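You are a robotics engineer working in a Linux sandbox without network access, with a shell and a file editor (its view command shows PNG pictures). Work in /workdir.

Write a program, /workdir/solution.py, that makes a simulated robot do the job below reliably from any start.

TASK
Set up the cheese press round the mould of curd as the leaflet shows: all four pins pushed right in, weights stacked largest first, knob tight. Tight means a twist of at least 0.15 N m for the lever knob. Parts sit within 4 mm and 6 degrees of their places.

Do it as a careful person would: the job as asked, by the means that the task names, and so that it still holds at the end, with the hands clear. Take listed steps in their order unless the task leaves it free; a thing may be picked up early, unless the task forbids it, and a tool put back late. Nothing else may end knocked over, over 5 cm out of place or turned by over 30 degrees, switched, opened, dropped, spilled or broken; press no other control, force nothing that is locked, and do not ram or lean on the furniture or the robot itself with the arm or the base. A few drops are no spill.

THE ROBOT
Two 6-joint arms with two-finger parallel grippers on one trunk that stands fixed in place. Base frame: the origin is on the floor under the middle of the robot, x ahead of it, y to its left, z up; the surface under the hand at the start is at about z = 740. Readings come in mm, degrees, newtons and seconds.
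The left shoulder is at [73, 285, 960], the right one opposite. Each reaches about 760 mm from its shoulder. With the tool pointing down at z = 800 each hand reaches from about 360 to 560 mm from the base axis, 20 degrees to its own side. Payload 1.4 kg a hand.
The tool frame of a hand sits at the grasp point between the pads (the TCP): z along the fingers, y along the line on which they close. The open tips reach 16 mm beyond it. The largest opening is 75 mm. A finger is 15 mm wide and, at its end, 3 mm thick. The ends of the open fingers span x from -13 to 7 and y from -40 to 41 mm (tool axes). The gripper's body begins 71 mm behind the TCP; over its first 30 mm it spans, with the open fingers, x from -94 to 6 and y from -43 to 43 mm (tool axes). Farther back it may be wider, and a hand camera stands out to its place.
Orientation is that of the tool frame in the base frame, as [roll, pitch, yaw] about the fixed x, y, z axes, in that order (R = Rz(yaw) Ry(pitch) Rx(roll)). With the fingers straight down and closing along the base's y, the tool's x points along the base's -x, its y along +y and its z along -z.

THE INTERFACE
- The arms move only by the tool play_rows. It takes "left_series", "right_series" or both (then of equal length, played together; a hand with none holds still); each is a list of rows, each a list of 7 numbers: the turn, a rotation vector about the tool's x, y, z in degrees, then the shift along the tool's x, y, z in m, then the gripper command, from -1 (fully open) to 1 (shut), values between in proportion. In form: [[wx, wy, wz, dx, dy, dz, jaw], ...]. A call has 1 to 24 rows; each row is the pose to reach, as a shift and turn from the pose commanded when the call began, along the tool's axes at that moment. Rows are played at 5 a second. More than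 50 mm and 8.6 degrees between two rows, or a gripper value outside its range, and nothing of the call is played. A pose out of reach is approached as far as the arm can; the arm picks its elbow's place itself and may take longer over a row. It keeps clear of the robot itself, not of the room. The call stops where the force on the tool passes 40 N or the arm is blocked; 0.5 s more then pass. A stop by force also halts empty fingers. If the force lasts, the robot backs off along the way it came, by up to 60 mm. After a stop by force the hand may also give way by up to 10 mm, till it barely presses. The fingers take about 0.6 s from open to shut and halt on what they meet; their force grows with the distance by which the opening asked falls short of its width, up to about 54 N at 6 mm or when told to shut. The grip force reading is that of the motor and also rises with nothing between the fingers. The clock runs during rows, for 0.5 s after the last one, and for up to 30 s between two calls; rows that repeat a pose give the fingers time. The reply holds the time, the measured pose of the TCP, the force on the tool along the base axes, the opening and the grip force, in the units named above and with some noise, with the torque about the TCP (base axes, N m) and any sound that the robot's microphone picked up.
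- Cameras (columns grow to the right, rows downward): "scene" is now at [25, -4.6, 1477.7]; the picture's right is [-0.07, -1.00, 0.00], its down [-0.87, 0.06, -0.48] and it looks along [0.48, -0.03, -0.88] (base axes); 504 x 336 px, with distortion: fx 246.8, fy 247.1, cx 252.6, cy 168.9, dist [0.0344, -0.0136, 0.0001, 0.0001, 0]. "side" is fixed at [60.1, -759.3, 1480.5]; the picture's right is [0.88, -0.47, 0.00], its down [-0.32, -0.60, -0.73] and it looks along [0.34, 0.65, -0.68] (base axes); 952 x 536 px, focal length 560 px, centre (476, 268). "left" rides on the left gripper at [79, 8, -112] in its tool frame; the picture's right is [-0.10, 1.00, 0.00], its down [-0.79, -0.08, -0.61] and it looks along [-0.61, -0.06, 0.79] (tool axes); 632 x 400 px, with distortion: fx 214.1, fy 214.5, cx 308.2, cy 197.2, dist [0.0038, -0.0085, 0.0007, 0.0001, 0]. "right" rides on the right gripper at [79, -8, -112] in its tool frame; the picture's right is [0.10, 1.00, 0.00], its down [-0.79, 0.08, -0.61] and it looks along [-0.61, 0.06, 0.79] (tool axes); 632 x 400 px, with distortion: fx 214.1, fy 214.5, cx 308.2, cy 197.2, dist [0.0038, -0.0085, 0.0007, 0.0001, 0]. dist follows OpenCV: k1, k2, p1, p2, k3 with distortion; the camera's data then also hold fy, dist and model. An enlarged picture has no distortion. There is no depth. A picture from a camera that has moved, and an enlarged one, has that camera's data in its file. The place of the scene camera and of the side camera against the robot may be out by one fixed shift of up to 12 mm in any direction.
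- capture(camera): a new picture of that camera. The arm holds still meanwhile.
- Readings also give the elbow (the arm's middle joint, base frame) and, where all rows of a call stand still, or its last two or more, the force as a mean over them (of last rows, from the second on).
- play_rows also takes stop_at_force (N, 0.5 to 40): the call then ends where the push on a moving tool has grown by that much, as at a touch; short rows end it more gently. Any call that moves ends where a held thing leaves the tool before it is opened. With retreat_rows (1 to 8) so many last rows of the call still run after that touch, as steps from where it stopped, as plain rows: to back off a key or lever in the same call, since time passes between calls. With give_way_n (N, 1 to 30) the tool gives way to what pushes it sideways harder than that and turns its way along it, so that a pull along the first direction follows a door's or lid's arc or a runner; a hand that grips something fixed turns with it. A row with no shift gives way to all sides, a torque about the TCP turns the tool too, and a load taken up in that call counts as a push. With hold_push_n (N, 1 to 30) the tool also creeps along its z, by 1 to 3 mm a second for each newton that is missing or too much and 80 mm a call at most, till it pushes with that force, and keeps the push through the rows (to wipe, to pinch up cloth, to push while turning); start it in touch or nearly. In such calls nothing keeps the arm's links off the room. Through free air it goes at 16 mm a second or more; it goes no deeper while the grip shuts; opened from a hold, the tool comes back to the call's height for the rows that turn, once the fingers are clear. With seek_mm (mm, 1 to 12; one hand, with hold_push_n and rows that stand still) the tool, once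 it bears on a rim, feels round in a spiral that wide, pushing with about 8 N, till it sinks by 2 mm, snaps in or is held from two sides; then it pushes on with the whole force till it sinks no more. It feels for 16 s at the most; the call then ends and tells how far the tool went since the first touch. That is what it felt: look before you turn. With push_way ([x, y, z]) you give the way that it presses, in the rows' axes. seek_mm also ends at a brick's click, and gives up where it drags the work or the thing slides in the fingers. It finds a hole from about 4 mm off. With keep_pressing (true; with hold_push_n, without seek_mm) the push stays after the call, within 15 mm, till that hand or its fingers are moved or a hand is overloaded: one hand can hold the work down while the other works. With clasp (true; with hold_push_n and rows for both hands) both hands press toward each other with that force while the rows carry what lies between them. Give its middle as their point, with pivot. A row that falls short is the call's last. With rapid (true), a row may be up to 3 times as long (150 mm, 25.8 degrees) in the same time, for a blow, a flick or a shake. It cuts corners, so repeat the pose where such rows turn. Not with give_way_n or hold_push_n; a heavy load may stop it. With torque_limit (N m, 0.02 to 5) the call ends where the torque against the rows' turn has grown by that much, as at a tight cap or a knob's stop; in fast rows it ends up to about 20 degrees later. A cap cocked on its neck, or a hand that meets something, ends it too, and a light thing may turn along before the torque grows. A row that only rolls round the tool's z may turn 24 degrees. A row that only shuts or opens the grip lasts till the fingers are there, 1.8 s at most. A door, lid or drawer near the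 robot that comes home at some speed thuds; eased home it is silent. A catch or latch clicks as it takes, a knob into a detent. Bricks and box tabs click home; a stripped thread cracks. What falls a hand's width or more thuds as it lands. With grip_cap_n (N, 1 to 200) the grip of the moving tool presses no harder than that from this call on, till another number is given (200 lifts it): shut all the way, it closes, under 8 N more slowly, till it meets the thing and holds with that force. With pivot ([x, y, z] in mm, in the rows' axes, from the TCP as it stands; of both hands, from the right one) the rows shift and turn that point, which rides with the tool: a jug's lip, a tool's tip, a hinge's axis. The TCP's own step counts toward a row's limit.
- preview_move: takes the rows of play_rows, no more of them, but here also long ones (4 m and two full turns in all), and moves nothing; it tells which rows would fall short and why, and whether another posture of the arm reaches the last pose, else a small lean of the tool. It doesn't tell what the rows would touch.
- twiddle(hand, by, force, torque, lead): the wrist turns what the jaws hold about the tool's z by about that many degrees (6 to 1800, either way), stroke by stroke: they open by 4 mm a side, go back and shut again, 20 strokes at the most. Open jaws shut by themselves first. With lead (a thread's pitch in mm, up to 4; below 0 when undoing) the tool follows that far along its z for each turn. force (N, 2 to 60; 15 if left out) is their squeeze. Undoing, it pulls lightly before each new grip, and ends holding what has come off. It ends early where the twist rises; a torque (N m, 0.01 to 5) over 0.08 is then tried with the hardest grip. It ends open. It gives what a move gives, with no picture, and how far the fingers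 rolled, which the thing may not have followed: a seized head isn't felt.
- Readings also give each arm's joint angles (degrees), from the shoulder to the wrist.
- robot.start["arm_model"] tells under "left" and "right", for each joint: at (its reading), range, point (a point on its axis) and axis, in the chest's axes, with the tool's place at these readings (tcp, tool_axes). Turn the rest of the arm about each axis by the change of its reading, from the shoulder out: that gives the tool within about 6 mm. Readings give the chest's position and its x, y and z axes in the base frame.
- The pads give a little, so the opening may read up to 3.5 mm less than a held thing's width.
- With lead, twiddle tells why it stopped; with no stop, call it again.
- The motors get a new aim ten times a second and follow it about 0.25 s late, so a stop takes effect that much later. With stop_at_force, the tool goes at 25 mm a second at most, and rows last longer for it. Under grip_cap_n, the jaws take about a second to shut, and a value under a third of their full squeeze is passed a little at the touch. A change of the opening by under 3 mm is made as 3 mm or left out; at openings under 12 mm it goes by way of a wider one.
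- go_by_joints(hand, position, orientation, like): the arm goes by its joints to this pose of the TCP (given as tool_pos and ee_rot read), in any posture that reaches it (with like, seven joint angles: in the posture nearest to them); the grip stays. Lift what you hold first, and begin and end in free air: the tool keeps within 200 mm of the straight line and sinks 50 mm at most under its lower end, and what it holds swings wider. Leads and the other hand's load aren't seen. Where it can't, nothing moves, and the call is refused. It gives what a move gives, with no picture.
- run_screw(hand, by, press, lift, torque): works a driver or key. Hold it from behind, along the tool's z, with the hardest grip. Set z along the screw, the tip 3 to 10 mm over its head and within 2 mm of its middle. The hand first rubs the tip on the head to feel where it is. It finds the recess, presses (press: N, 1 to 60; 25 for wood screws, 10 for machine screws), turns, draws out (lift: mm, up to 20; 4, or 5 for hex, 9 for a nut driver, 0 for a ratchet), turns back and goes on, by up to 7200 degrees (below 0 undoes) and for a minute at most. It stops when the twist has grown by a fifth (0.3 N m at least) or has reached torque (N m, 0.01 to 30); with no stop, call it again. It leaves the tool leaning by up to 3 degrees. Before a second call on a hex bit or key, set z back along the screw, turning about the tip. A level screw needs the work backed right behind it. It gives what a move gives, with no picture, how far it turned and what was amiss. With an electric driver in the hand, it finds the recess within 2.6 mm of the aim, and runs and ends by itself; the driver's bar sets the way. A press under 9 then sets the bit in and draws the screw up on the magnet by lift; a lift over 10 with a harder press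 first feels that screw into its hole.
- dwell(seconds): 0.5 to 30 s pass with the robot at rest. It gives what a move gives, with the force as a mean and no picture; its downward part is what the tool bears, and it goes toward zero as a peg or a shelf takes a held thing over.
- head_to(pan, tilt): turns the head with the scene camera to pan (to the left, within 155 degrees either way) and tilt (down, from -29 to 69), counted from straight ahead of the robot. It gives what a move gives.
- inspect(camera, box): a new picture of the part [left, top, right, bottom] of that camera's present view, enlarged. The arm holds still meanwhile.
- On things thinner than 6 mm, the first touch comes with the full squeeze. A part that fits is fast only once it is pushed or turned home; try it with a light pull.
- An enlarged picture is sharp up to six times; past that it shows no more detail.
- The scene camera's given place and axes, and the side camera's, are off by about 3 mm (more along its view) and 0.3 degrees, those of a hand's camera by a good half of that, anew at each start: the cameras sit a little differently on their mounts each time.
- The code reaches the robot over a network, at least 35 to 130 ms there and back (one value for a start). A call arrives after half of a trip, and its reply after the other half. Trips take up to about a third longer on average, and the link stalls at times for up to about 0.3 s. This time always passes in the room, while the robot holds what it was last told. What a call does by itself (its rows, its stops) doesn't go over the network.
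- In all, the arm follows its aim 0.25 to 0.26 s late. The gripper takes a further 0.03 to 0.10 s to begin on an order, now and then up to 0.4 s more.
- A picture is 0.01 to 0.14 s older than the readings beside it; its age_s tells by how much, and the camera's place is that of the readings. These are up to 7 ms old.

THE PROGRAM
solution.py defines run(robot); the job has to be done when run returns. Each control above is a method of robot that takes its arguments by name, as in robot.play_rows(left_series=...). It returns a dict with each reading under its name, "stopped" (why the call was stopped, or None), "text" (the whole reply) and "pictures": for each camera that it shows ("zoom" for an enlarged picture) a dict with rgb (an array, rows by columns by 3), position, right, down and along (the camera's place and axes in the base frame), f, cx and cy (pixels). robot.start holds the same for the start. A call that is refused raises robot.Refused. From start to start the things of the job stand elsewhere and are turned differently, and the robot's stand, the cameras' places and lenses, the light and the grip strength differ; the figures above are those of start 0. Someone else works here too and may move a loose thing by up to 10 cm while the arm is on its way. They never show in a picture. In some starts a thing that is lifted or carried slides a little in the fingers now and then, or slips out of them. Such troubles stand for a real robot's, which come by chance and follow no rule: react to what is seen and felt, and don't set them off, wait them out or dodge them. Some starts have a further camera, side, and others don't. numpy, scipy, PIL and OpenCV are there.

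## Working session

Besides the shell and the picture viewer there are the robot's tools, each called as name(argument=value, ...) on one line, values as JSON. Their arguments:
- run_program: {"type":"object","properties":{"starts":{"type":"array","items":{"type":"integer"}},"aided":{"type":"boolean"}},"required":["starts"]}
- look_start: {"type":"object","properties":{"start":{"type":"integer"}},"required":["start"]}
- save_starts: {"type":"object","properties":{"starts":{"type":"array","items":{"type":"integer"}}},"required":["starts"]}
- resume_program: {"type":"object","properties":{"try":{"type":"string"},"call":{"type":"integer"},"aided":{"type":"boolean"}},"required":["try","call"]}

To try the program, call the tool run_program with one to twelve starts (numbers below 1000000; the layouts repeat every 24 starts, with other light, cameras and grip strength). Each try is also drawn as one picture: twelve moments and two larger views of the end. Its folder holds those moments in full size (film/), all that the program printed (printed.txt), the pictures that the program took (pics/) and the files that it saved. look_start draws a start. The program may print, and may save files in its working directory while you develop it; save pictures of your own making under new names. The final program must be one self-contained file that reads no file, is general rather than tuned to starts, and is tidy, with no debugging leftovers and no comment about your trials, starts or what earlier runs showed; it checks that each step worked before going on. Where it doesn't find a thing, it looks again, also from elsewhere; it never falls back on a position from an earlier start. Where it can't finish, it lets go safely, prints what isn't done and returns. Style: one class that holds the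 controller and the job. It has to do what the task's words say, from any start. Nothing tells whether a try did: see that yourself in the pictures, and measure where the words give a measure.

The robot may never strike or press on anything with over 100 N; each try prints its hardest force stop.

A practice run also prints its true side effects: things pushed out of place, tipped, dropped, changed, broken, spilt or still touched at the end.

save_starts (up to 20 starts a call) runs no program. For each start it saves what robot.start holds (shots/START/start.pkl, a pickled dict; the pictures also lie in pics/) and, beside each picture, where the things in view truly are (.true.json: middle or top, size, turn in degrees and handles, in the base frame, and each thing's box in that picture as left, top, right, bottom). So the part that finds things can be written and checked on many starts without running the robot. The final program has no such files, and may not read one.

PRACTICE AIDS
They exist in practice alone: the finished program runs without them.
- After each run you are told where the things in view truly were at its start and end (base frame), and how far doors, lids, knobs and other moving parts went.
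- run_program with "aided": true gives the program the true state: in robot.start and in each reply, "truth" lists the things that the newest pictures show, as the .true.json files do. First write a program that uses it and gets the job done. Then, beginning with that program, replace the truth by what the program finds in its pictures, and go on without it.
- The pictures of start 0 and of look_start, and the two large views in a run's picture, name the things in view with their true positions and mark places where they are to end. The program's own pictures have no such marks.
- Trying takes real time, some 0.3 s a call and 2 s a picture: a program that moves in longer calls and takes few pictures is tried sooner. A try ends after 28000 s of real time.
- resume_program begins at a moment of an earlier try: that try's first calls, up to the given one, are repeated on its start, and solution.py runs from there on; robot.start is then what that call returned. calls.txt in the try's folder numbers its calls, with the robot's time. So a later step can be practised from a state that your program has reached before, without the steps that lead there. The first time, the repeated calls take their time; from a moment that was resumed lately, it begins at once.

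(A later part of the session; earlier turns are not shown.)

```bash
cd /workdir && cat src/h_job.py
```

```text
    def head_view(self, points=None):
        """A picture from the head, enlarged round the points if any are given."""
        if points is None:
            view = self.head = make_view(self.robot.capture(camera="scene")["pictures"]["scene"])
        else:
            box = zoom_box(self.head, points, 1 / 6)
            view = make_view(self.robot.inspect(camera="scene", box=box)["pictures"]["zoom"])
        return copy_at(view, self.head_fault @ view.pose)

    def table_views(self):
        """Pictures of the whole table from the head, with the arms out of the way."""
        for arm in self.arms:
            self.park(arm)
        self.note(self.robot.head_to(pan=0, tilt=60))
        return [self.head_view()] + [self.head_view(list(itertools.product((200, 800), (y - 250, y + 250), [TABLE])))
                                     for y in (-480, 480, 0)]

    def align_head(self, views, shifts, free_things=()):
        """Corrects the head camera's place by the known things in its pictures."""
        before = views[0].pose
        fit(views[1:], [thing for thing in self.things if thing.kind not in UNMODELLED],
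            [freedom(views, before[:3, 3], (0.3, 0.3, 0), shifts)]
            + [freedom([thing], thing.pose[:3, 3], (0, 0, 3), (20, 20, 0)) for thing in free_things], widths=(4, 4, 2.5, 2.5))
        self.head_fault = views[0].pose @ inverse(before) @ self.head_fault

    def add_part(self, name, kind, place):
        self.parts[name] = Record(name=name, kind=kind, form=SHAPES[kind], pose=place, lost=place is None,
                                  mounted=False, askew=False, mishaps=0, refuted=[])

    def survey(self):
        """Finds the table and all that stands on it."""
        self.parts, self.fixtures[1:] = {}, [Record(kind="unseen", form=SHAPES["unseen"], pose=pose())]
        views = self.table_views()
        self.fixtures.pop()
        self.table = table_top(views)
        for kind in ("frame", "leaflet", "lever", "bar", "full rack", "pan", "mould", "follower", *WEIGHTS, "plunger", "knob"):
            finds = search(views, kind, self.things, self.table)
            place = finds[0].pose if finds and finds[0].score > (0.2 if kind == "leaflet" else SURE) else None
            if kind in MASS:
                self.add_part(kind, kind, place)
            elif place is not None:
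                self.fixtures.append(Record(kind=kind, form=SHAPES[kind], pose=place))
        self.align_head(views, (0, 0, 8), self.things)
        if not any(part.lost for part in self.parts.values()):
            self.fixtures += strangers(views, self.things, self.table)
        rack = next((thing for thing in self.fixtures if thing.kind == "full rack"), None)
        places = sorted([rack.pose @ place for place in RACK_PLACES], key=lambda place: place[0, 3]) if rack else [None] * 4
        for index, place in enumerate(places):
            self.add_part(f"pin{index}", "pin", place)
        if rack:
            rack.kind, rack.form = "rack", SHAPES["rack"]

    def sightings(self):
        """Pictures of the table from the head and then from a raised hand at several places.

        Each set comes with the hands that hide things in it, and with the means to enlarge a part of it.
        """
        views = self.table_views()
        self.align_head(views, 3)
        yield views, [], self.head_view
        for arm in self.arms:
            for x, y, heading in ((300, 150, 0), (590, 380, -50), (330, 480, -10), (280, -20, 0)):
                with contextlib.suppress(Trouble):
                    self.make_room(arm)
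                    self.travel(arm, aim((x, arm.side * y, 1000), arm.side * heading, 20))
                    yield *self.look(arm), functools.partial(self.hand_view, arm)

    def search_seat(self, part):
        """Looks from the head whether a part is in its seat or on the way into it."""
        target, press, known = seat_of(part.name, self.parts), self.press_parts(), self.others(part)
        view = self.head_view(target.goals[0][:3, 3] + 130 * np.vstack([np.eye(3), -np.eye(3)]))
        fit([view], press, [freedom([view], press[0].pose[:3, 3], 0.3, 4)], rough=1, widths=(6, 3))
        image = evidence(view, part.form, known, self.table)
        return [judge(view, image, copy_at(part, shifted(target.goals[0], -short * target.way)), known, 1.0, 1.5)
                for short in np.arange(0, target.depth, 6)]

    def find(self, part):
        """Searches for a part from one place after another, and looks closely at whatever may be it."""
        finds, part.lost = [], True

        def merit(found):
            off = 0 if part.pose is None else apart(found.pose, part.pose)[0]
            return found.score - max(off - 150, 0) / 2000 - 0.15 * sum(lies_alike(found, place) for place in part.refuted)

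        for views, hands, enlarge in self.sightings():
            known, spots = self.others(part) + hands, []
            if not hands and self.parts["frame"].mounted and part.kind != "frame":
                finds += self.search_seat(part)
            for hint in sorted(search(views, part.kind, known, self.table, True), key=merit, reverse=True):
                spot = carry(hint.pose, part.form.centre)
                if max(map(merit, finds), default=0) > CERTAIN or hint.score < 0.15 or len(spots) == 5:
                    break
                if all(np.linalg.norm(spot - other) > 45 for other in spots):
                    spots.append(spot)
                    closer = enlarge(spot + (part.form.radius + 15) * np.vstack([np.eye(3), -np.eye(3)]))
                    finds += search([closer], part.kind, known, self.table, True)
            if max(map(merit, finds), default=0) > SURE:
                break
        if max(map(merit, finds), default=0) < 0.7 * SURE:
            raise Trouble(f"the {part.kind} is nowhere to be seen")
        part.pose, part.lost = max(finds, key=merit).pose, False
        part.askew = apart(part.pose, resting(part.kind, part.pose[:3, 3], bearing(part.pose[:, 0]))) > (1, 1)

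    @staticmethod
    def doubt(part, words):
        """Gives a step up and has its part searched for anew, with less trust in the place where it seemed to be."""
        part.lost = True
        part.refuted.append(part.pose)
        raise Trouble(words)

    # ---- handling a part

    def make_room(self, arm):
        for other in self.arms:
            if other is not arm:
                self.park(other)

    def load(self, arm, part=None, share=1.0):
        """Tells the controller what weight the hand bears."""
        mass = share * MASS[part.kind] if part else 0.0
        arm.drag.cov[12], arm.drag.cov[:, 12] = 0, 0
        arm.drag.mean[12], arm.drag.cov[12, 12] = mass, (0.3 * mass) ** 2
        if part:
            arm.centre = carry(arm.in_hand, MASS_CENTRE.get(part.kind, part.form.centre))

    def grip(self, part, plan):
        """Goes to a part, looks where it truly lies, and shuts the jaws on it."""
        arm, expected = plan.arm, part.pose
        least = SHOWN.get(part.kind, 0.4) * (0.55 if any(lies_alike(part, place) for place in part.refuted) else 1)
        self.make_room(arm)
        self.travel(arm, shifted(part.pose @ plan.grasp, -HOVER * plan.way), plan.opening)
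        for height in (0.45 * HOVER, 0):
            self.look(arm, part, seated=plan.seated)
            if part.support < least and not plan.seated:
                self.look(arm, part, [surroundings(part, part.form.centre)])
            if part.support < least:
                part.pose = expected
                self.doubt(part, f"the {part.kind} is not where it was")
            self.approach(arm, shifted(part.pose @ plan.grasp, -height * plan.way), plan.way, 5 if height else 1.5)
        self.set_jaws(arm, 0, grip_cap_n=200)
        if not -4.5 < arm.opening - plan.width < 3:
            self.set_jaws(arm, plan.opening)
            self.back_off(arm, -HOVER * plan.way)
            raise Trouble(f"the {part.kind} did not come between the pads")
        arm.held, arm.in_hand, arm.width, part.askew = part, inverse(plan.grasp), plan.width, False
        self.load(arm, part)

    def check_hold(self, arm, focus=None, spots=()):
        """Looks how the held part sits in the fingers."""
        self.look(arm, focus, spots)
        if arm.held.support < max(0.7 * SHOWN.get(arm.held.kind, 0), 0.24):
            raise Trouble(f"the {arm.held.kind} is not seen in the hand")

    def take(self, part, plan):
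        self.grip(part, plan)
        self.back_off(plan.arm, HOVER * Z)
        self.check_hold(plan.arm)

    def let_go(self, arm, away, opening=None):
        """Hands the weight over to what the part rests on, opens the jaws and backs away."""
        self.load(arm)
        self.rest(arm, 2)
        arm.held = None
        self.set_jaws(arm, opening or arm.width + 12)
        self.back_off(arm, away)

    def lay(self, arm, goal):
        """Sets the held part down on the table."""
        part = arm.held
        self.travel(arm, shifted(goal, 30 * Z) @ inverse(arm.in_hand))
        self.check_hold(arm)
        self.approach(arm, shifted(goal, 4 * Z) @ inverse(arm.in_hand), -Z, 3)
        self.plunge(arm, -8 * Z)
        self.let_go(arm, HOVER * (Z if goal[2, 2] > 0.99 else -self.tool(arm)[:3, 2]))
        part.pose = goal

    def set_upright(self, part):
        """Stands a toppled part up again, in as many goes as that takes."""
        for room in (*ROOMS, *ROOMS):
            spots = free_spots(part, self.others(part), self.on_table, room) if toppled(part) else ()
            plan = len(spots) and best_righting(self.arms, part, self.others(part), spots)
            if plan:
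                self.take(part, plan)
                self.lay(plan.arm, plan.goal)
                self.find(part)
        if toppled(part):
            self.doubt(part, f"the {part.kind} can't be stood up")

    def on_table(self, points):
        return within(self.table, points, 25) & (points[..., 0] > 200)

    # ---- the frame

    def haul(self, frame, plan):
        """Lifts the frame just clear of the table and takes it through the plan."""
        arm, before = plan.arm, frame.pose
        self.grip(frame, plan)
        change = frame.pose @ inverse(before)
        tools = [shifted(between(change @ place, place, min(k / 4, 1)), 12 * Z) @ plan.grasp
                 for k, place in enumerate(plan.places)]
        tools = [self.tool(arm), tools[0], *tools]
        for first in range(0, len(tools) - 1, 5):
            path = np.vstack([line(arm, a, b, 15) for a, b in zip(tools[first:], tools[first + 1:first + 6])])
            if self.drive(arm, path, free=False)["stopped"]:
                frame.mishaps += 1
                break
        else:
            self.slide(arm, shifted(tools[-1], -16 * Z), free=False)
        self.leave_frame(arm)

    def leave_frame(self, arm):
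        frame = arm.held
        self.let_go(arm, -HOVER * self.tool(arm)[:3, 2], 70)
        frame.pose = resting("frame", frame.pose[:3, 3], bearing(frame.pose[:, 0]))
        self.look(arm, frame, width=2.5)
        if frame.support < 0.3:
            self.find(frame)

    def move_aside(self, part, stand):
        """Lays a part out of the frame's way, where it can later be taken to its seat; tells whether that could be done."""
        self.set_upright(part)
        frame = self.parts["frame"]
        there = copy_at(frame, stand.pose)
        target = seat_of(part.name, {**self.parts, "frame": there}) if part.kind in ("bar", "lever") else None
        taken = [*self.others(part), there, *[copy_at(frame, place) for place in stand.way[::3]]]
        for room in ROOMS:
            spots = free_spots(part, taken, self.on_table, room)
            plan = best_relay(self.arms, part, target, self.others(part), spots, self.others(part, frame) + [there])
            if plan:
                self.take(part, plan)
                self.lay(plan.arm, plan.goal)
                return True
        return False

    def place_frame(self, frame):
        """Stands the frame with its front to the robot where the hands reach all of it, clearing the way first."""
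        movable = set(MASS) - {"pin"}
        for _ in range(16):
            stand = best_stand(self.arms, frame, self.others(frame), movable)
            if not stand:
                break
            length, angle = apart(frame.pose, stand.pose)
            if length < 14 and angle < 5:
                frame.mounted = True
                return
            blocking = stand.blocking or [
                part for part in self.parts.values() if part.kind in movable and part is not frame
                and screened(self.arms, part, self.others(part, frame), copy_at(frame, stand.pose))]
            if not blocking:
                plan = best_haul(self.arms, frame, stand.pose, self.others(frame))
                if not plan:
                    break
                self.haul(frame, plan)
            elif not any(self.move_aside(part, stand) for part in blocking):
                movable.remove(max(blocking, key=lambda part: part.form.radius).kind)
        raise Trouble("the frame can't be brought within reach")

    # ---- fitting a part

    def aim_at(self, part, goal):
        """A part's seat as it now is, with the one of its poses that is nearest to the goal."""
        target = seat_of(part.name, self.parts)
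        target.goal = min(target.goals, key=lambda place: apart(place, goal)[1])
        target.across = np.linalg.svd(target.way[None])[2][1:]
        target.leads = np.array(LEADS.get(part.kind, [(0, 0, 0)]), float)
        level = part.kind == "pin"
        target.run = unit(target.way - 0.45 * level * Z)  # a pin comes down to its hole, over the bar's edge
        target.slack = 7.0 if level else 3.0
        return target

    @staticmethod
    def short_of(part, target):
        """How far a part still has to go into its seat."""
        return ((carry(target.goal, target.leads) - carry(part.pose, target.leads)) @ target.way).max()

    @staticmethod
    def tool_for(arm, target, short, aside=(0, 0)):
        return shifted(target.goal, aside @ target.across - short * target.way) @ inverse(arm.in_hand)

    def rub(self, arm, target, short, middle, size, force, phase=0.0, drag=0.4):
        """Presses the held part lightly on the rim and rubs it round in a spiral, so that it drops in where it fits."""
        out = np.sqrt(np.linspace(0, 1, 22))
        angle = 5 * np.pi * out + phase
        offsets = middle + size * out[:, None] * np.c_[np.cos(angle), np.sin(angle)]
        tools = np.array([self.tool_for(arm, target, short, aside) for aside in offsets])
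        forces = force * (target.way + drag * unit(np.gradient(offsets, axis=0)) @ target.across)
        self.drive(arm, angles_for(arm, tools), (forces, carry(arm.in_hand, target.leads).mean(0)), free=False)

    def feed(self, arm, target, aside):
        """Takes the held part on into its seat, wriggling it where it sticks; gives how far it is short then."""
        short, wriggles = self.short_of(arm.held, target), 0
        grip = dict(grip_cap_n=SOFT_GRIP) if arm.held.kind == "pin" else {}
        while True:
            wanted = short - 20 if short > 22 else -1 - target.slack
            self.slide(arm, self.tool_for(arm, target, wanted, aside), 5, free=False, **grip)
            short, last = self.short_of(arm.held, target), short
            if wanted < 0 and short < target.slack or last - short < 2.5 and wriggles == 3:
                return short
            if last - short < 2.5:
                wriggles += 1
                self.rub(arm, target, short - 3, aside, 1.5 + 0.7 * wriggles, 1.5 + 0.5 * wriggles, 2.0 * wriggles)
                short = self.short_of(arm.held, target)

    def line_up(self, arm, goal):
        """Holds the part just before its seat and looks closely at both."""
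        part, target = arm.held, self.aim_at(arm.held, goal)
        self.run_up(arm, self.tool_for(arm, target, target.depth + 2 * target.slack), target.run)
        self.check_hold(arm, spots=[surroundings(part, lead) for lead in target.leads])
        return self.aim_at(part, goal)

    def draw_out(self, arm, target, room):
        """Takes the held part back out of its seat, and grips it hard again."""
        self.slide(arm, self.tool_for(arm, target, target.depth + room), 6, free=False)
        self.rest(arm, 2, grip_cap_n=200)

    def insert(self, arm, goal):
        """Takes the held part to its seat and into it, feeling round about where it meets the rim."""
        part, frame = arm.held, self.parts["frame"]
        target = self.aim_at(part, goal)
        self.travel(arm, self.tool_for(arm, target, target.depth + 25))
        self.check_hold(arm, None if part.kind in HIDING else frame)
        for count, aside in enumerate(PECKS):
            target = self.line_up(arm, goal)
            inside = max(target.depth - 4, 1.5)
            self.approach(arm, self.tool_for(arm, target, target.depth + GATE, aside), target.run, 0.7,
                          carry(arm.in_hand, target.leads), 2)
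            self.plunge(arm, target.way * (self.short_of(part, target) - max(target.depth - 7, -2)))
            for phase in (0, np.pi):
                if self.short_of(part, target) > inside:
                    self.rub(arm, target, target.depth - 1, aside, 2.5 + 0.2 * count, 2.0, phase + count)
            if self.short_of(part, target) < inside and self.feed(arm, target, aside) < target.slack:
                return target
            self.draw_out(arm, target, target.slack + 2)
        raise Trouble(f"the {part.kind} does not go in")

    def carry_plan(self, part):
        """How to take a part to its seat; it is first laid elsewhere if it can't well get there as it lies."""
        target = seat_of(part.name, self.parts)
        self.set_upright(part)
        plan = best_carry(self.arms, part, target, self.others(part))
        for room in () if in_seat(part, target) else ROOMS:
            if not plan or plan.cost > 7 + part.mishaps:
                spots = free_spots(part, self.others(part), self.on_table, room)
                relay = best_relay(self.arms, part, target, self.others(part), spots)
                if relay and (not plan or relay.cost + 2 < plan.cost):
                    self.take(part, relay)
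                    self.lay(relay.arm, relay.goal)
                    plan = best_carry(self.arms, part, target, self.others(part))
        if not plan:
            self.doubt(part, f"no hand can take the {part.kind} to its place")
        return plan

    def push_home(self, arm, target):
        """Lets go of a pin and pushes it right in with the shut fingers."""
        home = shifted(target.goal @ inverse(arm.in_hand), -4 * target.way)
        self.let_go(arm, -30 * target.way)
        self.set_jaws(arm, 0)
        self.slide(arm, home, 5, free=False)
        self.back_off(arm, -30 * target.way)
        self.back_off(arm, 60 * Z - 15 * target.way)

    def leave_seated(self, arm, target):
        """Lets go of a part in its seat and looks how it sits there, a second time from farther off if it seems amiss."""
        part = arm.held
        if part.kind == "pin":
            self.push_home(arm, target)
        else:
            self.let_go(arm, -(target.depth + 25) * target.way)
        for again in (False, True):
            if again:
                self.withdraw(arm)
            part.pose = target.goal = self.aim_at(part, target.goal).goal
            self.look(arm, part, [surroundings(part, part.form.centre)] if part.form.radius < 45 else (), seated=True)
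            if part.support > 0.25 and self.sits_right(part):
                return
        if part.support <= 0.25:
            self.find(part)

    def sits_right(self, part):
        target = self.aim_at(part, part.pose)
        off = np.linalg.norm(carry(part.pose, part.form.centre) - carry(target.goal, part.form.centre))
        return self.short_of(part, target) < 4 and off < 4.5 and angle_between(part.pose[:3, 2], target.goal[:3, 2]) < 6

    def mount(self, part):
        """Takes a part to its seat; one that is in it but not right in is seated anew."""
        if not self.sits_right(part):
            plan = self.carry_plan(part)
            if plan.seated:
                self.grip(part, plan)
                self.draw_out(plan.arm, self.aim_at(part, plan.goal), 25)
            else:
                self.take(part, plan)
            target = self.insert(plan.arm, plan.goal)
            if part.kind == "knob":
                self.start_thread(plan.arm)
            self.leave_seated(plan.arm, target)
        if not self.sits_right(part):
            raise Trouble(f"the {part.kind} is not right in its place")
        part.pose, part.mounted = self.aim_at(part, part.pose).goal, True

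    # ---- the knob

    def start_thread(self, arm):
        """Turns the knob a little as it is held, pressing it lightly on the thread."""
        tool, centre = self.tool(arm), arm.held.pose[:3, 3]
        path = angles_for(arm, np.array([about(centre, -Z * angle) @ tool for angle in range(0, 31, 5)]))
        self.drive(arm, path[:np.argmin(np.r_[leeway(arm, path) > 5, False]) or 1], (-2 * Z, PAD), free=False)

    def look_at_knob(self, arm):
        """Finds the knob's height on the spindle anew; gives how far it still stands above the weights."""
        knob = self.parts["knob"]
        self.look(arm, knob, [surroundings(knob, knob.form.centre)], seated=True)
        lever = self.parts["lever"].pose
        local = inverse(lever) @ knob.pose
        height = np.clip(local[2, 3], THREAD_END, THREAD_START)
        knob.pose = lever @ upright((SPINDLE, 0, height), bearing(local[:, 0]))
        return local[2, 3] - THREAD_END

    def tighten(self, knob):
        """Screws the knob down stroke by stroke, till it is seen on the weights and twice resists a fresh grip."""
        stroke = best_stroke(self.arms, knob, self.others(knob))
        if not stroke:
            raise Trouble("no hand can turn the knob")
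        arm, resisted = stroke.arm, 0
        self.make_room(arm)
        self.travel(arm, pose(knob.pose[:3, 3] + 30 * Z) @ stroke.tools[0], KNOB_OPENING)
        for count in range(60):
            if resisted or count % 4 == 0:
                gap = self.look_at_knob(arm)
                if resisted >= 2 and gap < 4:
                    self.back_off(arm, 35 * Z)
                    return
                self.slide(arm, pose(knob.pose[:3, 3]) @ stroke.tools[0])
            path = angles_for(arm, pose(knob.pose[:3, 3]) @ stroke.tools)
            self.set_jaws(arm, 0, grip_cap_n=20)
            if arm.opening < 26:
                raise Trouble("the knob did not come between the pads")
            stopped = self.drive(arm, path, free=False, torque_limit=TIGHT)["stopped"]
            resisted = resisted + 1 if "torque" in str(stopped) else 0
            self.set_jaws(arm, KNOB_OPENING)
            self.drive(arm, path[np.linalg.norm(path - self.angles(arm), axis=1).argmin()::-1])
        raise Trouble("the knob does not get tight")

    # ---- the whole job

    def put_aside(self, arm):
        """Lays what a hand holds on a free spot of the table."""
        part = arm.held
        target = self.aim_at(part, part.pose)
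        if in_seat(part, target):
            self.draw_out(arm, target, 25)
        else:
            self.withdraw(arm)
        self.look(arm)
        for room in ROOMS:
            goal = best_spot(arm, self.others(part), free_spots(part, self.others(part), self.on_table, room))
            if goal is not None:
                return self.lay(arm, goal)
        raise Trouble(f"there is no room to lay the {part.kind} down")

    def free_hands(self):
        for arm in self.arms:
            if arm.held and arm.held.kind == "frame":
                self.leave_frame(arm)
            elif arm.held:
                self.put_aside(arm)
            elif not self.parked(arm):
                self.set_jaws(arm, arm.opening + 14 * (arm.jaw == 1))
                self.withdraw(arm)

    def persist(self, step, *parts):
        """Does a step, freeing the hands and taking it up anew when it goes wrong; tells whether it got done."""
        for count in range(ATTEMPTS):
            try:
                if count:
                    self.free_hands()
                for part in self.parts.values() if parts else ():
                    if part.lost:
                        self.find(part)
                step(*parts)
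                return True
            except (Trouble, self.robot.Refused, np.linalg.LinAlgError) as trouble:
                print(f"Mishap: {trouble}.")
                for part in parts:
                    part.mishaps += 1
        return False

    def stand_clear(self):
        if any(arm.held or arm.jaw == 1 for arm in self.arms):
            self.free_hands()
        for arm in self.arms:
            self.park(arm)

    def work(self):
        """Does the leaflet's steps in their order, and says what is left undone."""
        todo = {"standing the frame": (self.place_frame, "frame"),
                **{f"fitting the {name}": (self.mount, name) for name in ORDER},
                "tightening the knob": (self.tighten, "knob")}
        if self.persist(self.survey):
            for words, (step, name) in list(todo.items()):
                if not self.persist(step, self.parts[name]):
                    break
                del todo[words]
        undone = list(todo) + ([] if self.persist(self.stand_clear) else ["taking the hands clear"])
        print(f"Not done: {', '.join(undone)}." if undone else "The cheese press is set up.")


def run(robot):
    CheesePress(robot).work()
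```

```bash
cd /workdir && cat src/d_arm.py src/f_search.py
```

```text
# ----------------------------------------------------------------------------------------------- arms
# An arm's angles here: bearing, upper arm from upright, elbow, wrist pitch, wrist yaw, and roll.

STIFFNESS = np.radians([80, 80, 80, 10, 10, 10])  # N m for each degree that a joint is off its command
FRICTION = np.array([0.35, 1.3, 1.1, 1.05, 0.72, 0.6])  # how far a command must lead for the joint to move
PLAY = np.array([0.2, 0.17, 0.08, 0.08, 0.09, 0.07])  # how far a link trails its motor


def make_arm(name, model, chest):
    """An arm's dimensions and joint limits, from the robot's own model of it."""
    point, axis = np.array(model["point"]) + chest, np.array(model["axis"])
    tool = pose(np.array(model["tcp"]) + chest, Rotation.from_matrix(np.transpose(model["tool_axes"])).as_matrix())
    wrist = point[6] + axis[6] * ((point[5] - point[6]) @ axis[6])
    arm = Record(name=name, side=1 if name == "left" else -1, base=np.r_[point[0, :2], point[1, 2]],
                 links=np.r_[np.hypot(*(point[1] - point[0])[:2]),
                             np.linalg.norm(np.diff([point[1], point[3], point[4], wrist], axis=0), axis=1)],
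                 tip=-carry(inverse(tool), wrist) * [1, 0, 1])
    ranges = np.array(model["range"])
    pitches = ranges[[1, 3, 4]] + (angles_for(arm, tool)[1:4] - np.array(model["at"])[[1, 3, 4]])[:, None]
    arm.limits = np.vstack([[-120, 120], pitches, ranges[5:] - ranges[5:].mean(1, keepdims=True)])
    arm.limits[2, 0] = 12.0
    arm.read = Record(base=arm.base, links=arm.links, tip=arm.tip)  # the arm as its readings take it to be
    arm.faults = belief(np.r_[np.zeros(12), 0.06, 0.05, 0.35, np.zeros(6)],
                        np.r_[np.full(6, 0.2), 0.6, 0.5, 0.5, 2.3, 1.8, 2.2, 0.03, 0.15, 0.3, 4.5, 3.5, 2, 2, 2, 2])
    offsetting = np.eye(21)  # readings are zeroed such that offsets hardly shift a hand that points straight down
    offsetting[15:18, 6:12] = -joint_rates(arm, np.array([0, 10, 80, 90, 0, 0]))[3:]
    arm.faults.cov = offsetting @ arm.faults.cov @ offsetting.T
    arm.drag = belief(np.r_[np.zeros(6), FRICTION, 0], np.r_[np.full(6, 0.4), 0.25 * FRICTION, 0])  # sag, friction, kg
    return arm


def angles_for(arm, tools):
    """The joint angles that give tool poses; not numbers where a pose is too far off."""
    tools = np.asarray(tools)
    wrist = tools[..., :3, 3] - tools[..., :3, :3] @ arm.tip - arm.base
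    swing = np.arctan2(wrist[..., 1], wrist[..., 0])
    out = np.stack([np.cos(swing), np.sin(swing), 0 * swing], -1)
    across, ahead = np.cross(Z, out), tools[..., :3, 2]
    pitch = np.arctan2((ahead * out).sum(-1), ahead[..., 2]) % (2 * np.pi)
    yaw = np.arcsin(np.clip((ahead * across).sum(-1), -1, 1))
    under = out * np.cos(pitch)[..., None] - Z * np.sin(pitch)[..., None]
    roll = np.arctan2(-(under * tools[..., :3, 1]).sum(-1), (under * tools[..., :3, 0]).sum(-1))
    offset, upper, fore, link = arm.links
    far = np.hypot(wrist[..., 0], wrist[..., 1]) - offset - link * np.sin(pitch)
    high = wrist[..., 2] - link * np.cos(pitch)
    cosine = (far ** 2 + high ** 2 - upper ** 2 - fore ** 2) / (2 * upper * fore)
    elbow = np.arccos(np.where(np.abs(cosine) <= 1, cosine, np.nan))
    lean = np.arctan2(far, high) - np.arctan2(fore * np.sin(elbow), upper + fore * np.cos(elbow))
    return np.degrees(np.stack([swing, lean, elbow, pitch - lean - elbow, yaw, roll], -1))


def chain(arm, angles):
    """The tool poses at joint angles, with a point on each joint's axis and that axis."""
    q = np.radians(angles)[..., None]
    out = np.cos(q[..., 0, :]) * X + np.sin(q[..., 0, :]) * Y
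    across, points = np.cross(Z, out), [arm.base + 0 * out, arm.base + arm.links[0] * out]
    for k in (1, 2, 3):
        pitch = q[..., 1:k + 1, :].sum(-2)
        link = np.sin(pitch) * out + np.cos(pitch) * Z
        points.append(points[-1] + arm.links[k] * link)
    under = np.cross(across, link)
    ahead = np.cos(q[..., 4, :]) * link + np.sin(q[..., 4, :]) * across
    x_axis = np.cos(q[..., 5, :]) * under + np.sin(q[..., 5, :]) * np.cross(ahead, under)
    tools = np.zeros(out.shape[:-1] + (4, 4))
    tools[..., :3, :3] = np.stack([x_axis, np.cross(ahead, x_axis), ahead], -1)
    tools[..., :3, 3], tools[..., 3, 3] = points[-1] + tools[..., :3, :3] @ arm.tip, 1
    return tools, np.stack([*points, points[-1]], -2), np.stack([Z + 0 * out, across, across, across, -under, ahead], -2)


def tool_at(arm, angles):
    return chain(arm, angles)[0]


def joint_rates(arm, angles):
    """The tool's turn and shift for a degree of each joint (6 by 6)."""
    tools, points, axes = chain(arm, angles)
    return np.concatenate([axes, np.radians(np.cross(axes, tools[..., None, :3, 3] - points))], -1).swapaxes(-1, -2)


def torques(arm, angles, force, point):
    """The joint torques (N m) that balance a force at a point of the tool."""
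    tools, points, axes = chain(arm, angles)
    levers = np.cross(axes, (tools[..., :3, :] @ np.r_[point, 1])[..., None, :] - points)
    return (levers * np.asarray(force)[..., None, :]).sum(-1) / 1000


def fault_rates(arm, angles):
    """How far the joints truly stand from their readings for a unit of each of their faults (6 by 15).

    These are offsets that hold near the present posture, lasting offsets, and the give of three joints under load.
    An arm's other six faults are shifts of its base and of its tool.
    """
    _, points, axes = chain(arm, angles)
    load = torques(arm, angles, -9.81 * Z * arm.drag.mean[12], arm.centre) - [0, 6.5, 4.5, 0.5, 0, 0]
    for joint, weight in ((2, 12.0), (3, 5.0), (4, 14.0)):
        lever = np.cross(axes[..., :joint, :], points[..., joint:joint + 1, :] - points[..., :joint, :])
        load[..., :joint] -= lever[..., 2] * weight / 1000
    same = np.broadcast_to(np.eye(6), load.shape + (6,))
    return np.concatenate([same, same, (same * load[..., None])[..., 1:4]], -1)


def joint_faults(arm, angles):
    return fault_rates(arm, angles) @ arm.faults.mean[:15]


def tool_rates(arm, angles):
    """The tool's turn and shift for a unit of each of an arm's faults (6 by 21)."""
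    shifts = np.c_[np.eye(3), tool_at(arm, angles)[:3, :3]]
    return np.c_[joint_rates(arm, angles) @ fault_rates(arm, angles), np.vstack([0 * shifts, shifts])]


def amend(arm, change):
    """Changes what is believed of an arm's faults."""
    arm.faults.mean = arm.faults.mean + change
    arm.base, arm.tip = arm.read.base + arm.faults.mean[15:18], arm.read.tip + arm.faults.mean[18:]


def belief(mean, spread):
    return Record(mean=np.array(mean, float), cov=np.diag(np.square(spread, dtype=float)))


def loosen(state, spread):
    """Widens a belief in its first few values."""
    state.cov = state.cov + np.diag(np.pad(np.square(spread), (0, len(state.cov) - len(spread))))


def snapshot(records):
    return [(record, dict(vars(record))) for record in records]


def restore(saved):
    for record, values in saved:
        vars(record).update(values)


def leeway(arm, angles):
    """How far the joint that is nearest to a limit is from it."""
    return np.nan_to_num(np.minimum(angles - arm.limits[:, 0], arm.limits[:, 1] - angles), nan=-99).min(-1)


def aim(position, heading, tilt):
    """A tool pose with its jaws level, its fingers tilted from straight down toward the heading."""
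    return pose(position, turn(Z * heading) @ turn(-Y * tilt) @ np.diag([-1.0, 1.0, -1.0]))


# ------------------------------------------------------------------------------------------ searching

WORK_AREA, CELL = np.array([(130, -830), (900, 830)]), 3.0
# How the colours show against the table's, in light and in shade: the features' means and spreads.
PALETTE = (("table", (0.01, 0, 0), (0.05, 0.028, 0.007)), ("table", (-0.22, -0.02, -0.017), (0.14, 0.055, 0.013)),
           ("wood", (0.1, 0.49, 0.035), (0.09, 0.07, 0.015)), ("wood", (-0.23, 0.69, 0.06), (0.17, 0.11, 0.03)),
           ("white steel shiny", (0.19, 0.23, -0.015), (0.15, 0.07, 0.012)),
           ("brown", (-0.23, 0.58, -0.13), (0.18, 0.08, 0.025)), ("black", (-0.52, 0.06, -0.06), (0.18, 0.045, 0.012)),
           ("red", (-0.17, 0.69, -0.43), (0.16, 0.11, 0.06)), ("green", (-0.19, 0.04, 0.34), (0.16, 0.04, 0.05)),
           ("yellow", (0.14, 0.64, 0.19), (0.12, 0.08, 0.027)))
UNMODELLED = ("robot", "hand", "leaflet", "stranger", "unseen")  # things whose looks aren't known
TWINS = dict(knob=(0, 30), frame=(0, 180), lever=(0, 180), pin=(0, 180))  # turns that only edges tell apart
LOW = 45.0  # things lower than this above the table hide nothing, and a part may lie on them


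def in_view(view, points):
    pixels, depth = project(view, points)
    return (depth > 20) & (pixels > 0).all(-1) & (pixels < view.size - 1).all(-1)


def within(lines, points, margin):
    return (points[..., :2] @ lines[:, :2].T + lines[:, 2]).max(-1) < -margin


def in_reach(points):
    return np.hypot(points[..., 0] - 73, np.abs(points[..., 1]) - 285) < 730


def grid(area, height=0.0, cell=CELL):
    xs, ys = np.meshgrid(*[np.arange(low, high, cell) for low, high in area.T], indexing="ij")
    return np.stack([xs, ys, 0 * xs + TABLE + height], -1)


def colour_shares(view):
    """For each colour of the palette, how likely each pixel is to show it."""
    if not hasattr(view, "shares"):
        features = np.log(cv2.GaussianBlur(view.rgb, (0, 0), 0.7) + 10) @ FEATURES.T.astype(np.float32)
        points = grid(np.array([(220, -600), (650, 700)]), 0, 6)
        columns, rows = project(view, points[in_view(view, points)])[0].astype(int).T
        samples = features[rows, columns]
        blue = samples[(samples[:, 1] < -0.1) & (samples[:, 0] > 3.4)]
        features -= np.median(blue, 0) if len(blue) > 50 else (3.79, -0.27, 0.01)
        odds = np.array([(4 + (((features - mean) / spread) ** 2).sum(-1)) ** -3.5 / spread.prod()
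                         for mean, spread in np.float32([row[1:] for row in PALETTE])])
        view.shares = odds / odds.sum(0)
    return view.shares


def covered(view, things, margin=1):
    """The pixels that things take up: for each colour, and last those of their tall pieces."""
    masks = np.zeros((len(COLOUR) + 1, *view.size[::-1]), np.uint8)
    for thing in things:
        for piece in thing.form.pieces:
            corners = carry(thing.pose, piece.corners)
            pixels, depth = project(view, corners)
            layers = [*COLOUR.values()] if thing.kind in UNMODELLED else [piece.colour]
            for layer in layers + [-1] * int(corners[:, 2].max() > TABLE + LOW) if depth.min() > 5 else ():
                cv2.fillConvexPoly(masks[layer], cv2.convexHull(pixels.round().astype(np.int32)), 1)
    return np.array([cv2.dilate(mask, np.ones((2 * margin + 1,) * 2)) for mask in masks]) > 0


def evidence(view, form, known, table):
    """How much each pixel on the table speaks for a shape, by a colour of its own that is unaccounted for, or against."""
    margins = [copy_at(thing, shifted(thing.pose, (x, y, 0)))
               for thing in known if thing.kind == "leaflet" for x in (-22, 22) for y in (-22, 22)]
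    masks, (result, top) = covered(view, known + margins), np.zeros((2, *view.size[::-1]), np.float32)
    masks[COLOUR["table"]], doubt = True, np.where(masks[-1], np.float32(-0.2), np.float32(-1))
    for (names, *_), share in zip(PALETTE, colour_shares(view)):
        colours = [COLOUR[name] for name in names.split()]
        own = bool(form.colours & set(colours))
        result += share * np.where(masks[colours].any(0), doubt * (0.3 if own else 1), np.float32(1 if own else -0.3))
    points = grid(WORK_AREA, 0, 6)
    pixels = project(view, points[in_view(view, points) & within(table, points, 6)])[0].round().astype(np.int32)
    return result * (cv2.fillConvexPoly(top, cv2.convexHull(pixels), 1) if len(pixels) else 0)


def plan_view(views, images, area, height=0.0):
    """Images that go with the views, laid on a level plane; later views go over earlier ones."""
    points = grid(area, height)
    result = np.zeros(points.shape[:2], np.float32)
    for view, image in zip(views, images):
        pixels, depth = project(view, points)
        pixels[depth < 20] = -9
        cv2.remap(image, pixels.astype(np.float32), None, cv2.INTER_LINEAR, result, cv2.BORDER_TRANSPARENT)
    return result


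def filling(form, lie):
    """Evenly spread points that fill a shape as it lies on the ground, in a few level slices."""
    corners = carry(lie, form.edges[:, :3])
    low, high = corners.min(0), corners.max(0)
    shares = np.arange(1, 8000)[:, None] * 1.22074 ** -np.arange(1.0, 4.0) % 1
    points, slices = low + shares * (high - low), steps(0, high[2], np.clip(form.radius / 8, 5, 16))
    points[:, 2] = slices[(shares[:, 2] * len(slices)).astype(int)]
    return points[distance(form, carry(inverse(lie), points)) < 0.5][:int(60 + form.radius / 2)]


def likely_places(views, images, form, lie, yaws, table, count):
    """The poses on the table at which a shape takes in most of the evidence, with the mean of that."""
    points, spots = filling(form, lie), grid(WORK_AREA, 0, 10)
    spots = spots[np.any([in_view(view, spots) for view in views], 0) & within(table, spots, -20)][:, :2]
    if len(spots) < 4:
        return []
    pad = int(np.hypot(points[:, 0], points[:, 1]).max() / CELL) + 2
    area = np.array([spots.min(0) - pad * CELL, spots.max(0) + (pad + 1) * CELL])
    cells = grid(area)
    layers = {height: plan_view(views, images, area, height) for height in np.unique(points[:, 2])}
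    cells = cells[pad:-pad, pad:-pad]
    best, turned = np.zeros((2, *cells.shape[:2]), np.float32)
    for yaw in yaws:
        offsets = (points @ turn(Z * yaw)[:2].T / CELL).round().astype(int) + pad
        score = np.zeros_like(best)
        for (i, j), height in zip(offsets, points[:, 2]):
            score += layers[height][i:i + len(best), j:j + best.shape[1]]
        turned[score > best] = yaw
        best = np.maximum(best, score)
    best *= (within(table, cells, 0) & in_reach(cells)) / np.float32(len(points))
    found = []
    while len(found) < count and best.max() > 0.05:
        i, j = np.unravel_index(best.argmax(), best.shape)
        found.append((best[i, j], upright(cells[i, j], turned[i, j]) @ lie))
        cv2.circle(best, (int(j), int(i)), int(min(form.radius, 45) / CELL), 0, -1)
    return found


def settle(form, place, view, props):
    """Slides a pose along the line of sight to where the shape rests on one of the props, or else on the table."""
    centre, bottom = carry(place, form.centre), carry(place, form.edges[:, :3])[:, 2].min()
    heights, sight = np.arange(0.0, 200.0, 1.5), view.pose[:3, 3] - centre
    shifts = np.outer(heights + TABLE - bottom, sight / max(sight[2], 30))
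    free = gaps_between(props, part_spheres(form, place)[:, :3] + shifts[:, None], 0.0, 5.0) > -2.5
    rests = [k + 1 for k in np.flatnonzero(free[1:-1] & ~free[:-2]) + 1
             if heights[k] < 6 or cast(props, centre + shifts[k], -Z[None])[0][0] < centre[2] - bottom + 8]
    return shifted(place, shifts[max([k for k in rests if heights[k] < LOW], default=0 if free[0] else min(rests, default=0))])


def judge(view, image, thing, known, turns, shifts):
    """Fits a thing to a view within the turns and shifts, and scores how well its edges and colours are borne out."""
    fit([view], [thing], [freedom([thing], carry(thing.pose, thing.form.centre), turns, shifts)], known, 1, (4, 2.5))
    inside, near, around = [covered(view, [thing], margin).any(0) for margin in (0, 2, 5)]
    weight = cv2.blur(inside.astype(np.float32), (3, 3)) ** 4
    match = ((image * weight).sum() - 0.5 * np.maximum(image[around & ~near], 0).sum()) / (weight.sum() + 10)
    thing.score = thing.support * min(thing.seen / 15, 1) + 0.5 * match
    return thing


def search(views, kind, known, table, dropped=False):
    """Looks for a thing among the known ones; gives what it finds, the likeliest first.

    A part that may have been dropped is also looked for toppled, lying on other things and propped against them.
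    """
    form, finds = SHAPES[kind], []
    images = [evidence(view, form, known, table) for view in views]
    blots = [cv2.dilate(cv2.erode(image, np.ones((3, 3))), np.ones((5, 5))) for image in images]

    def try_out(place, turns, shifts, handicap, props):
        points = carry(place, list(itertools.product(*zip(form.low, form.high))))
        view, image = max(zip(views, images), key=lambda pair: (in_view(pair[0], points).sum(), pair[0].focal[0]))
        thing = Record(kind=kind, form=form, pose=settle(form, place, view, props), handicap=handicap)
        finds.append(judge(view, image, thing, known, turns, shifts))
        thing.pose, thing.score = settle(form, thing.pose, view, props), thing.score - handicap

    props = [thing for thing in known if dropped and thing.kind not in UNMODELLED]
    for tumble in [0] + (TUMBLES[kind].angles if dropped and kind in TUMBLES else []):
        plain = kind in ROUND and tumble % 180 == 0
        yaws = [0] if plain else range(-20, 21, 4) if kind == "leaflet" else range(0, 360, 5 if form.radius > 60 else 10)
        turns, shift = 0 if plain and kind != "knob" else np.clip(400 / form.radius, 3, 10), max(form.radius / 25, 5)
        places = likely_places(views, blots, form, lying(kind, tumble), yaws, table, 5)
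        for (share, place), yaw in itertools.product(places, TWINS.get(kind, (0,))):
            if share > 0.5 * places[0][0]:
                place, handicap = about(place[:3, 3], Z * yaw) @ place, 0.05 * (tumble != 0)
                try_out(place, (0, 0, turns), (shift, shift, 0), handicap, props)
                if finds[-1].pose[2, 3] > place[2, 3] + 3:
                    try_out(place, (0, 0, turns), (shift, shift, 0), handicap + 0.03, ())
    for thing in sorted(finds, key=lambda thing: -thing.score)[:3 * dropped]:
        try_out(thing.pose, (9, 9, 3), 4, thing.handicap + 0.1, props)
    return sorted(finds, key=lambda thing: -thing.score)


def lies_alike(thing, place):
    """Whether a thing lies much as it would at another pose."""
    length, angle = apart(thing.pose, place)
    return length < 15 and (angle_between(thing.pose[:3, 2], place[:3, 2]) if thing.kind in ROUND else angle) < 25


def table_top(views):
    """The lines that bound as much of the table as the pictures show."""
    blue = (plan_view(views, [colour_shares(view)[:2].sum(0) for view in views], WORK_AREA) > 0.7).astype(np.uint8)
    _, labels, stats, _ = cv2.connectedComponentsWithStats(cv2.morphologyEx(blue, cv2.MORPH_OPEN, np.ones((5, 5))))
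    large = 1 + np.flatnonzero(stats[1:, cv2.CC_STAT_AREA] > 2000)
    return ConvexHull(WORK_AREA[0] + CELL * np.argwhere(np.isin(labels, large))).equations


def strangers(views, known, table):
    """Tall obstacles over the large patches of the table that neither show its colour nor are explained."""
    points = grid(WORK_AREA)
    images = [(1 - colour_shares(view)[:2].sum(0)) * ~covered(view, known).any(0) for view in views]
    odd = (plan_view(views, images, WORK_AREA) > 0.9) & within(table, points, 10)
    count, labels = cv2.connectedComponents(cv2.morphologyEx(odd.astype(np.uint8), cv2.MORPH_OPEN, np.ones((9, 9))))
    patches = [points[labels == k] for k in range(1, count) if (labels == k).sum() * CELL ** 2 > 2500]
    rims = [cv2.boxPoints(cv2.minAreaRect(patch[:, :2].astype(np.float32))).round() for patch in patches]
    return [Record(kind="stranger", pose=pose(), form=shape(
        [hull([(*corner, z) for corner in rim for z in (TABLE, TABLE + 280)])], spacing=500)) for rim in rims]
```

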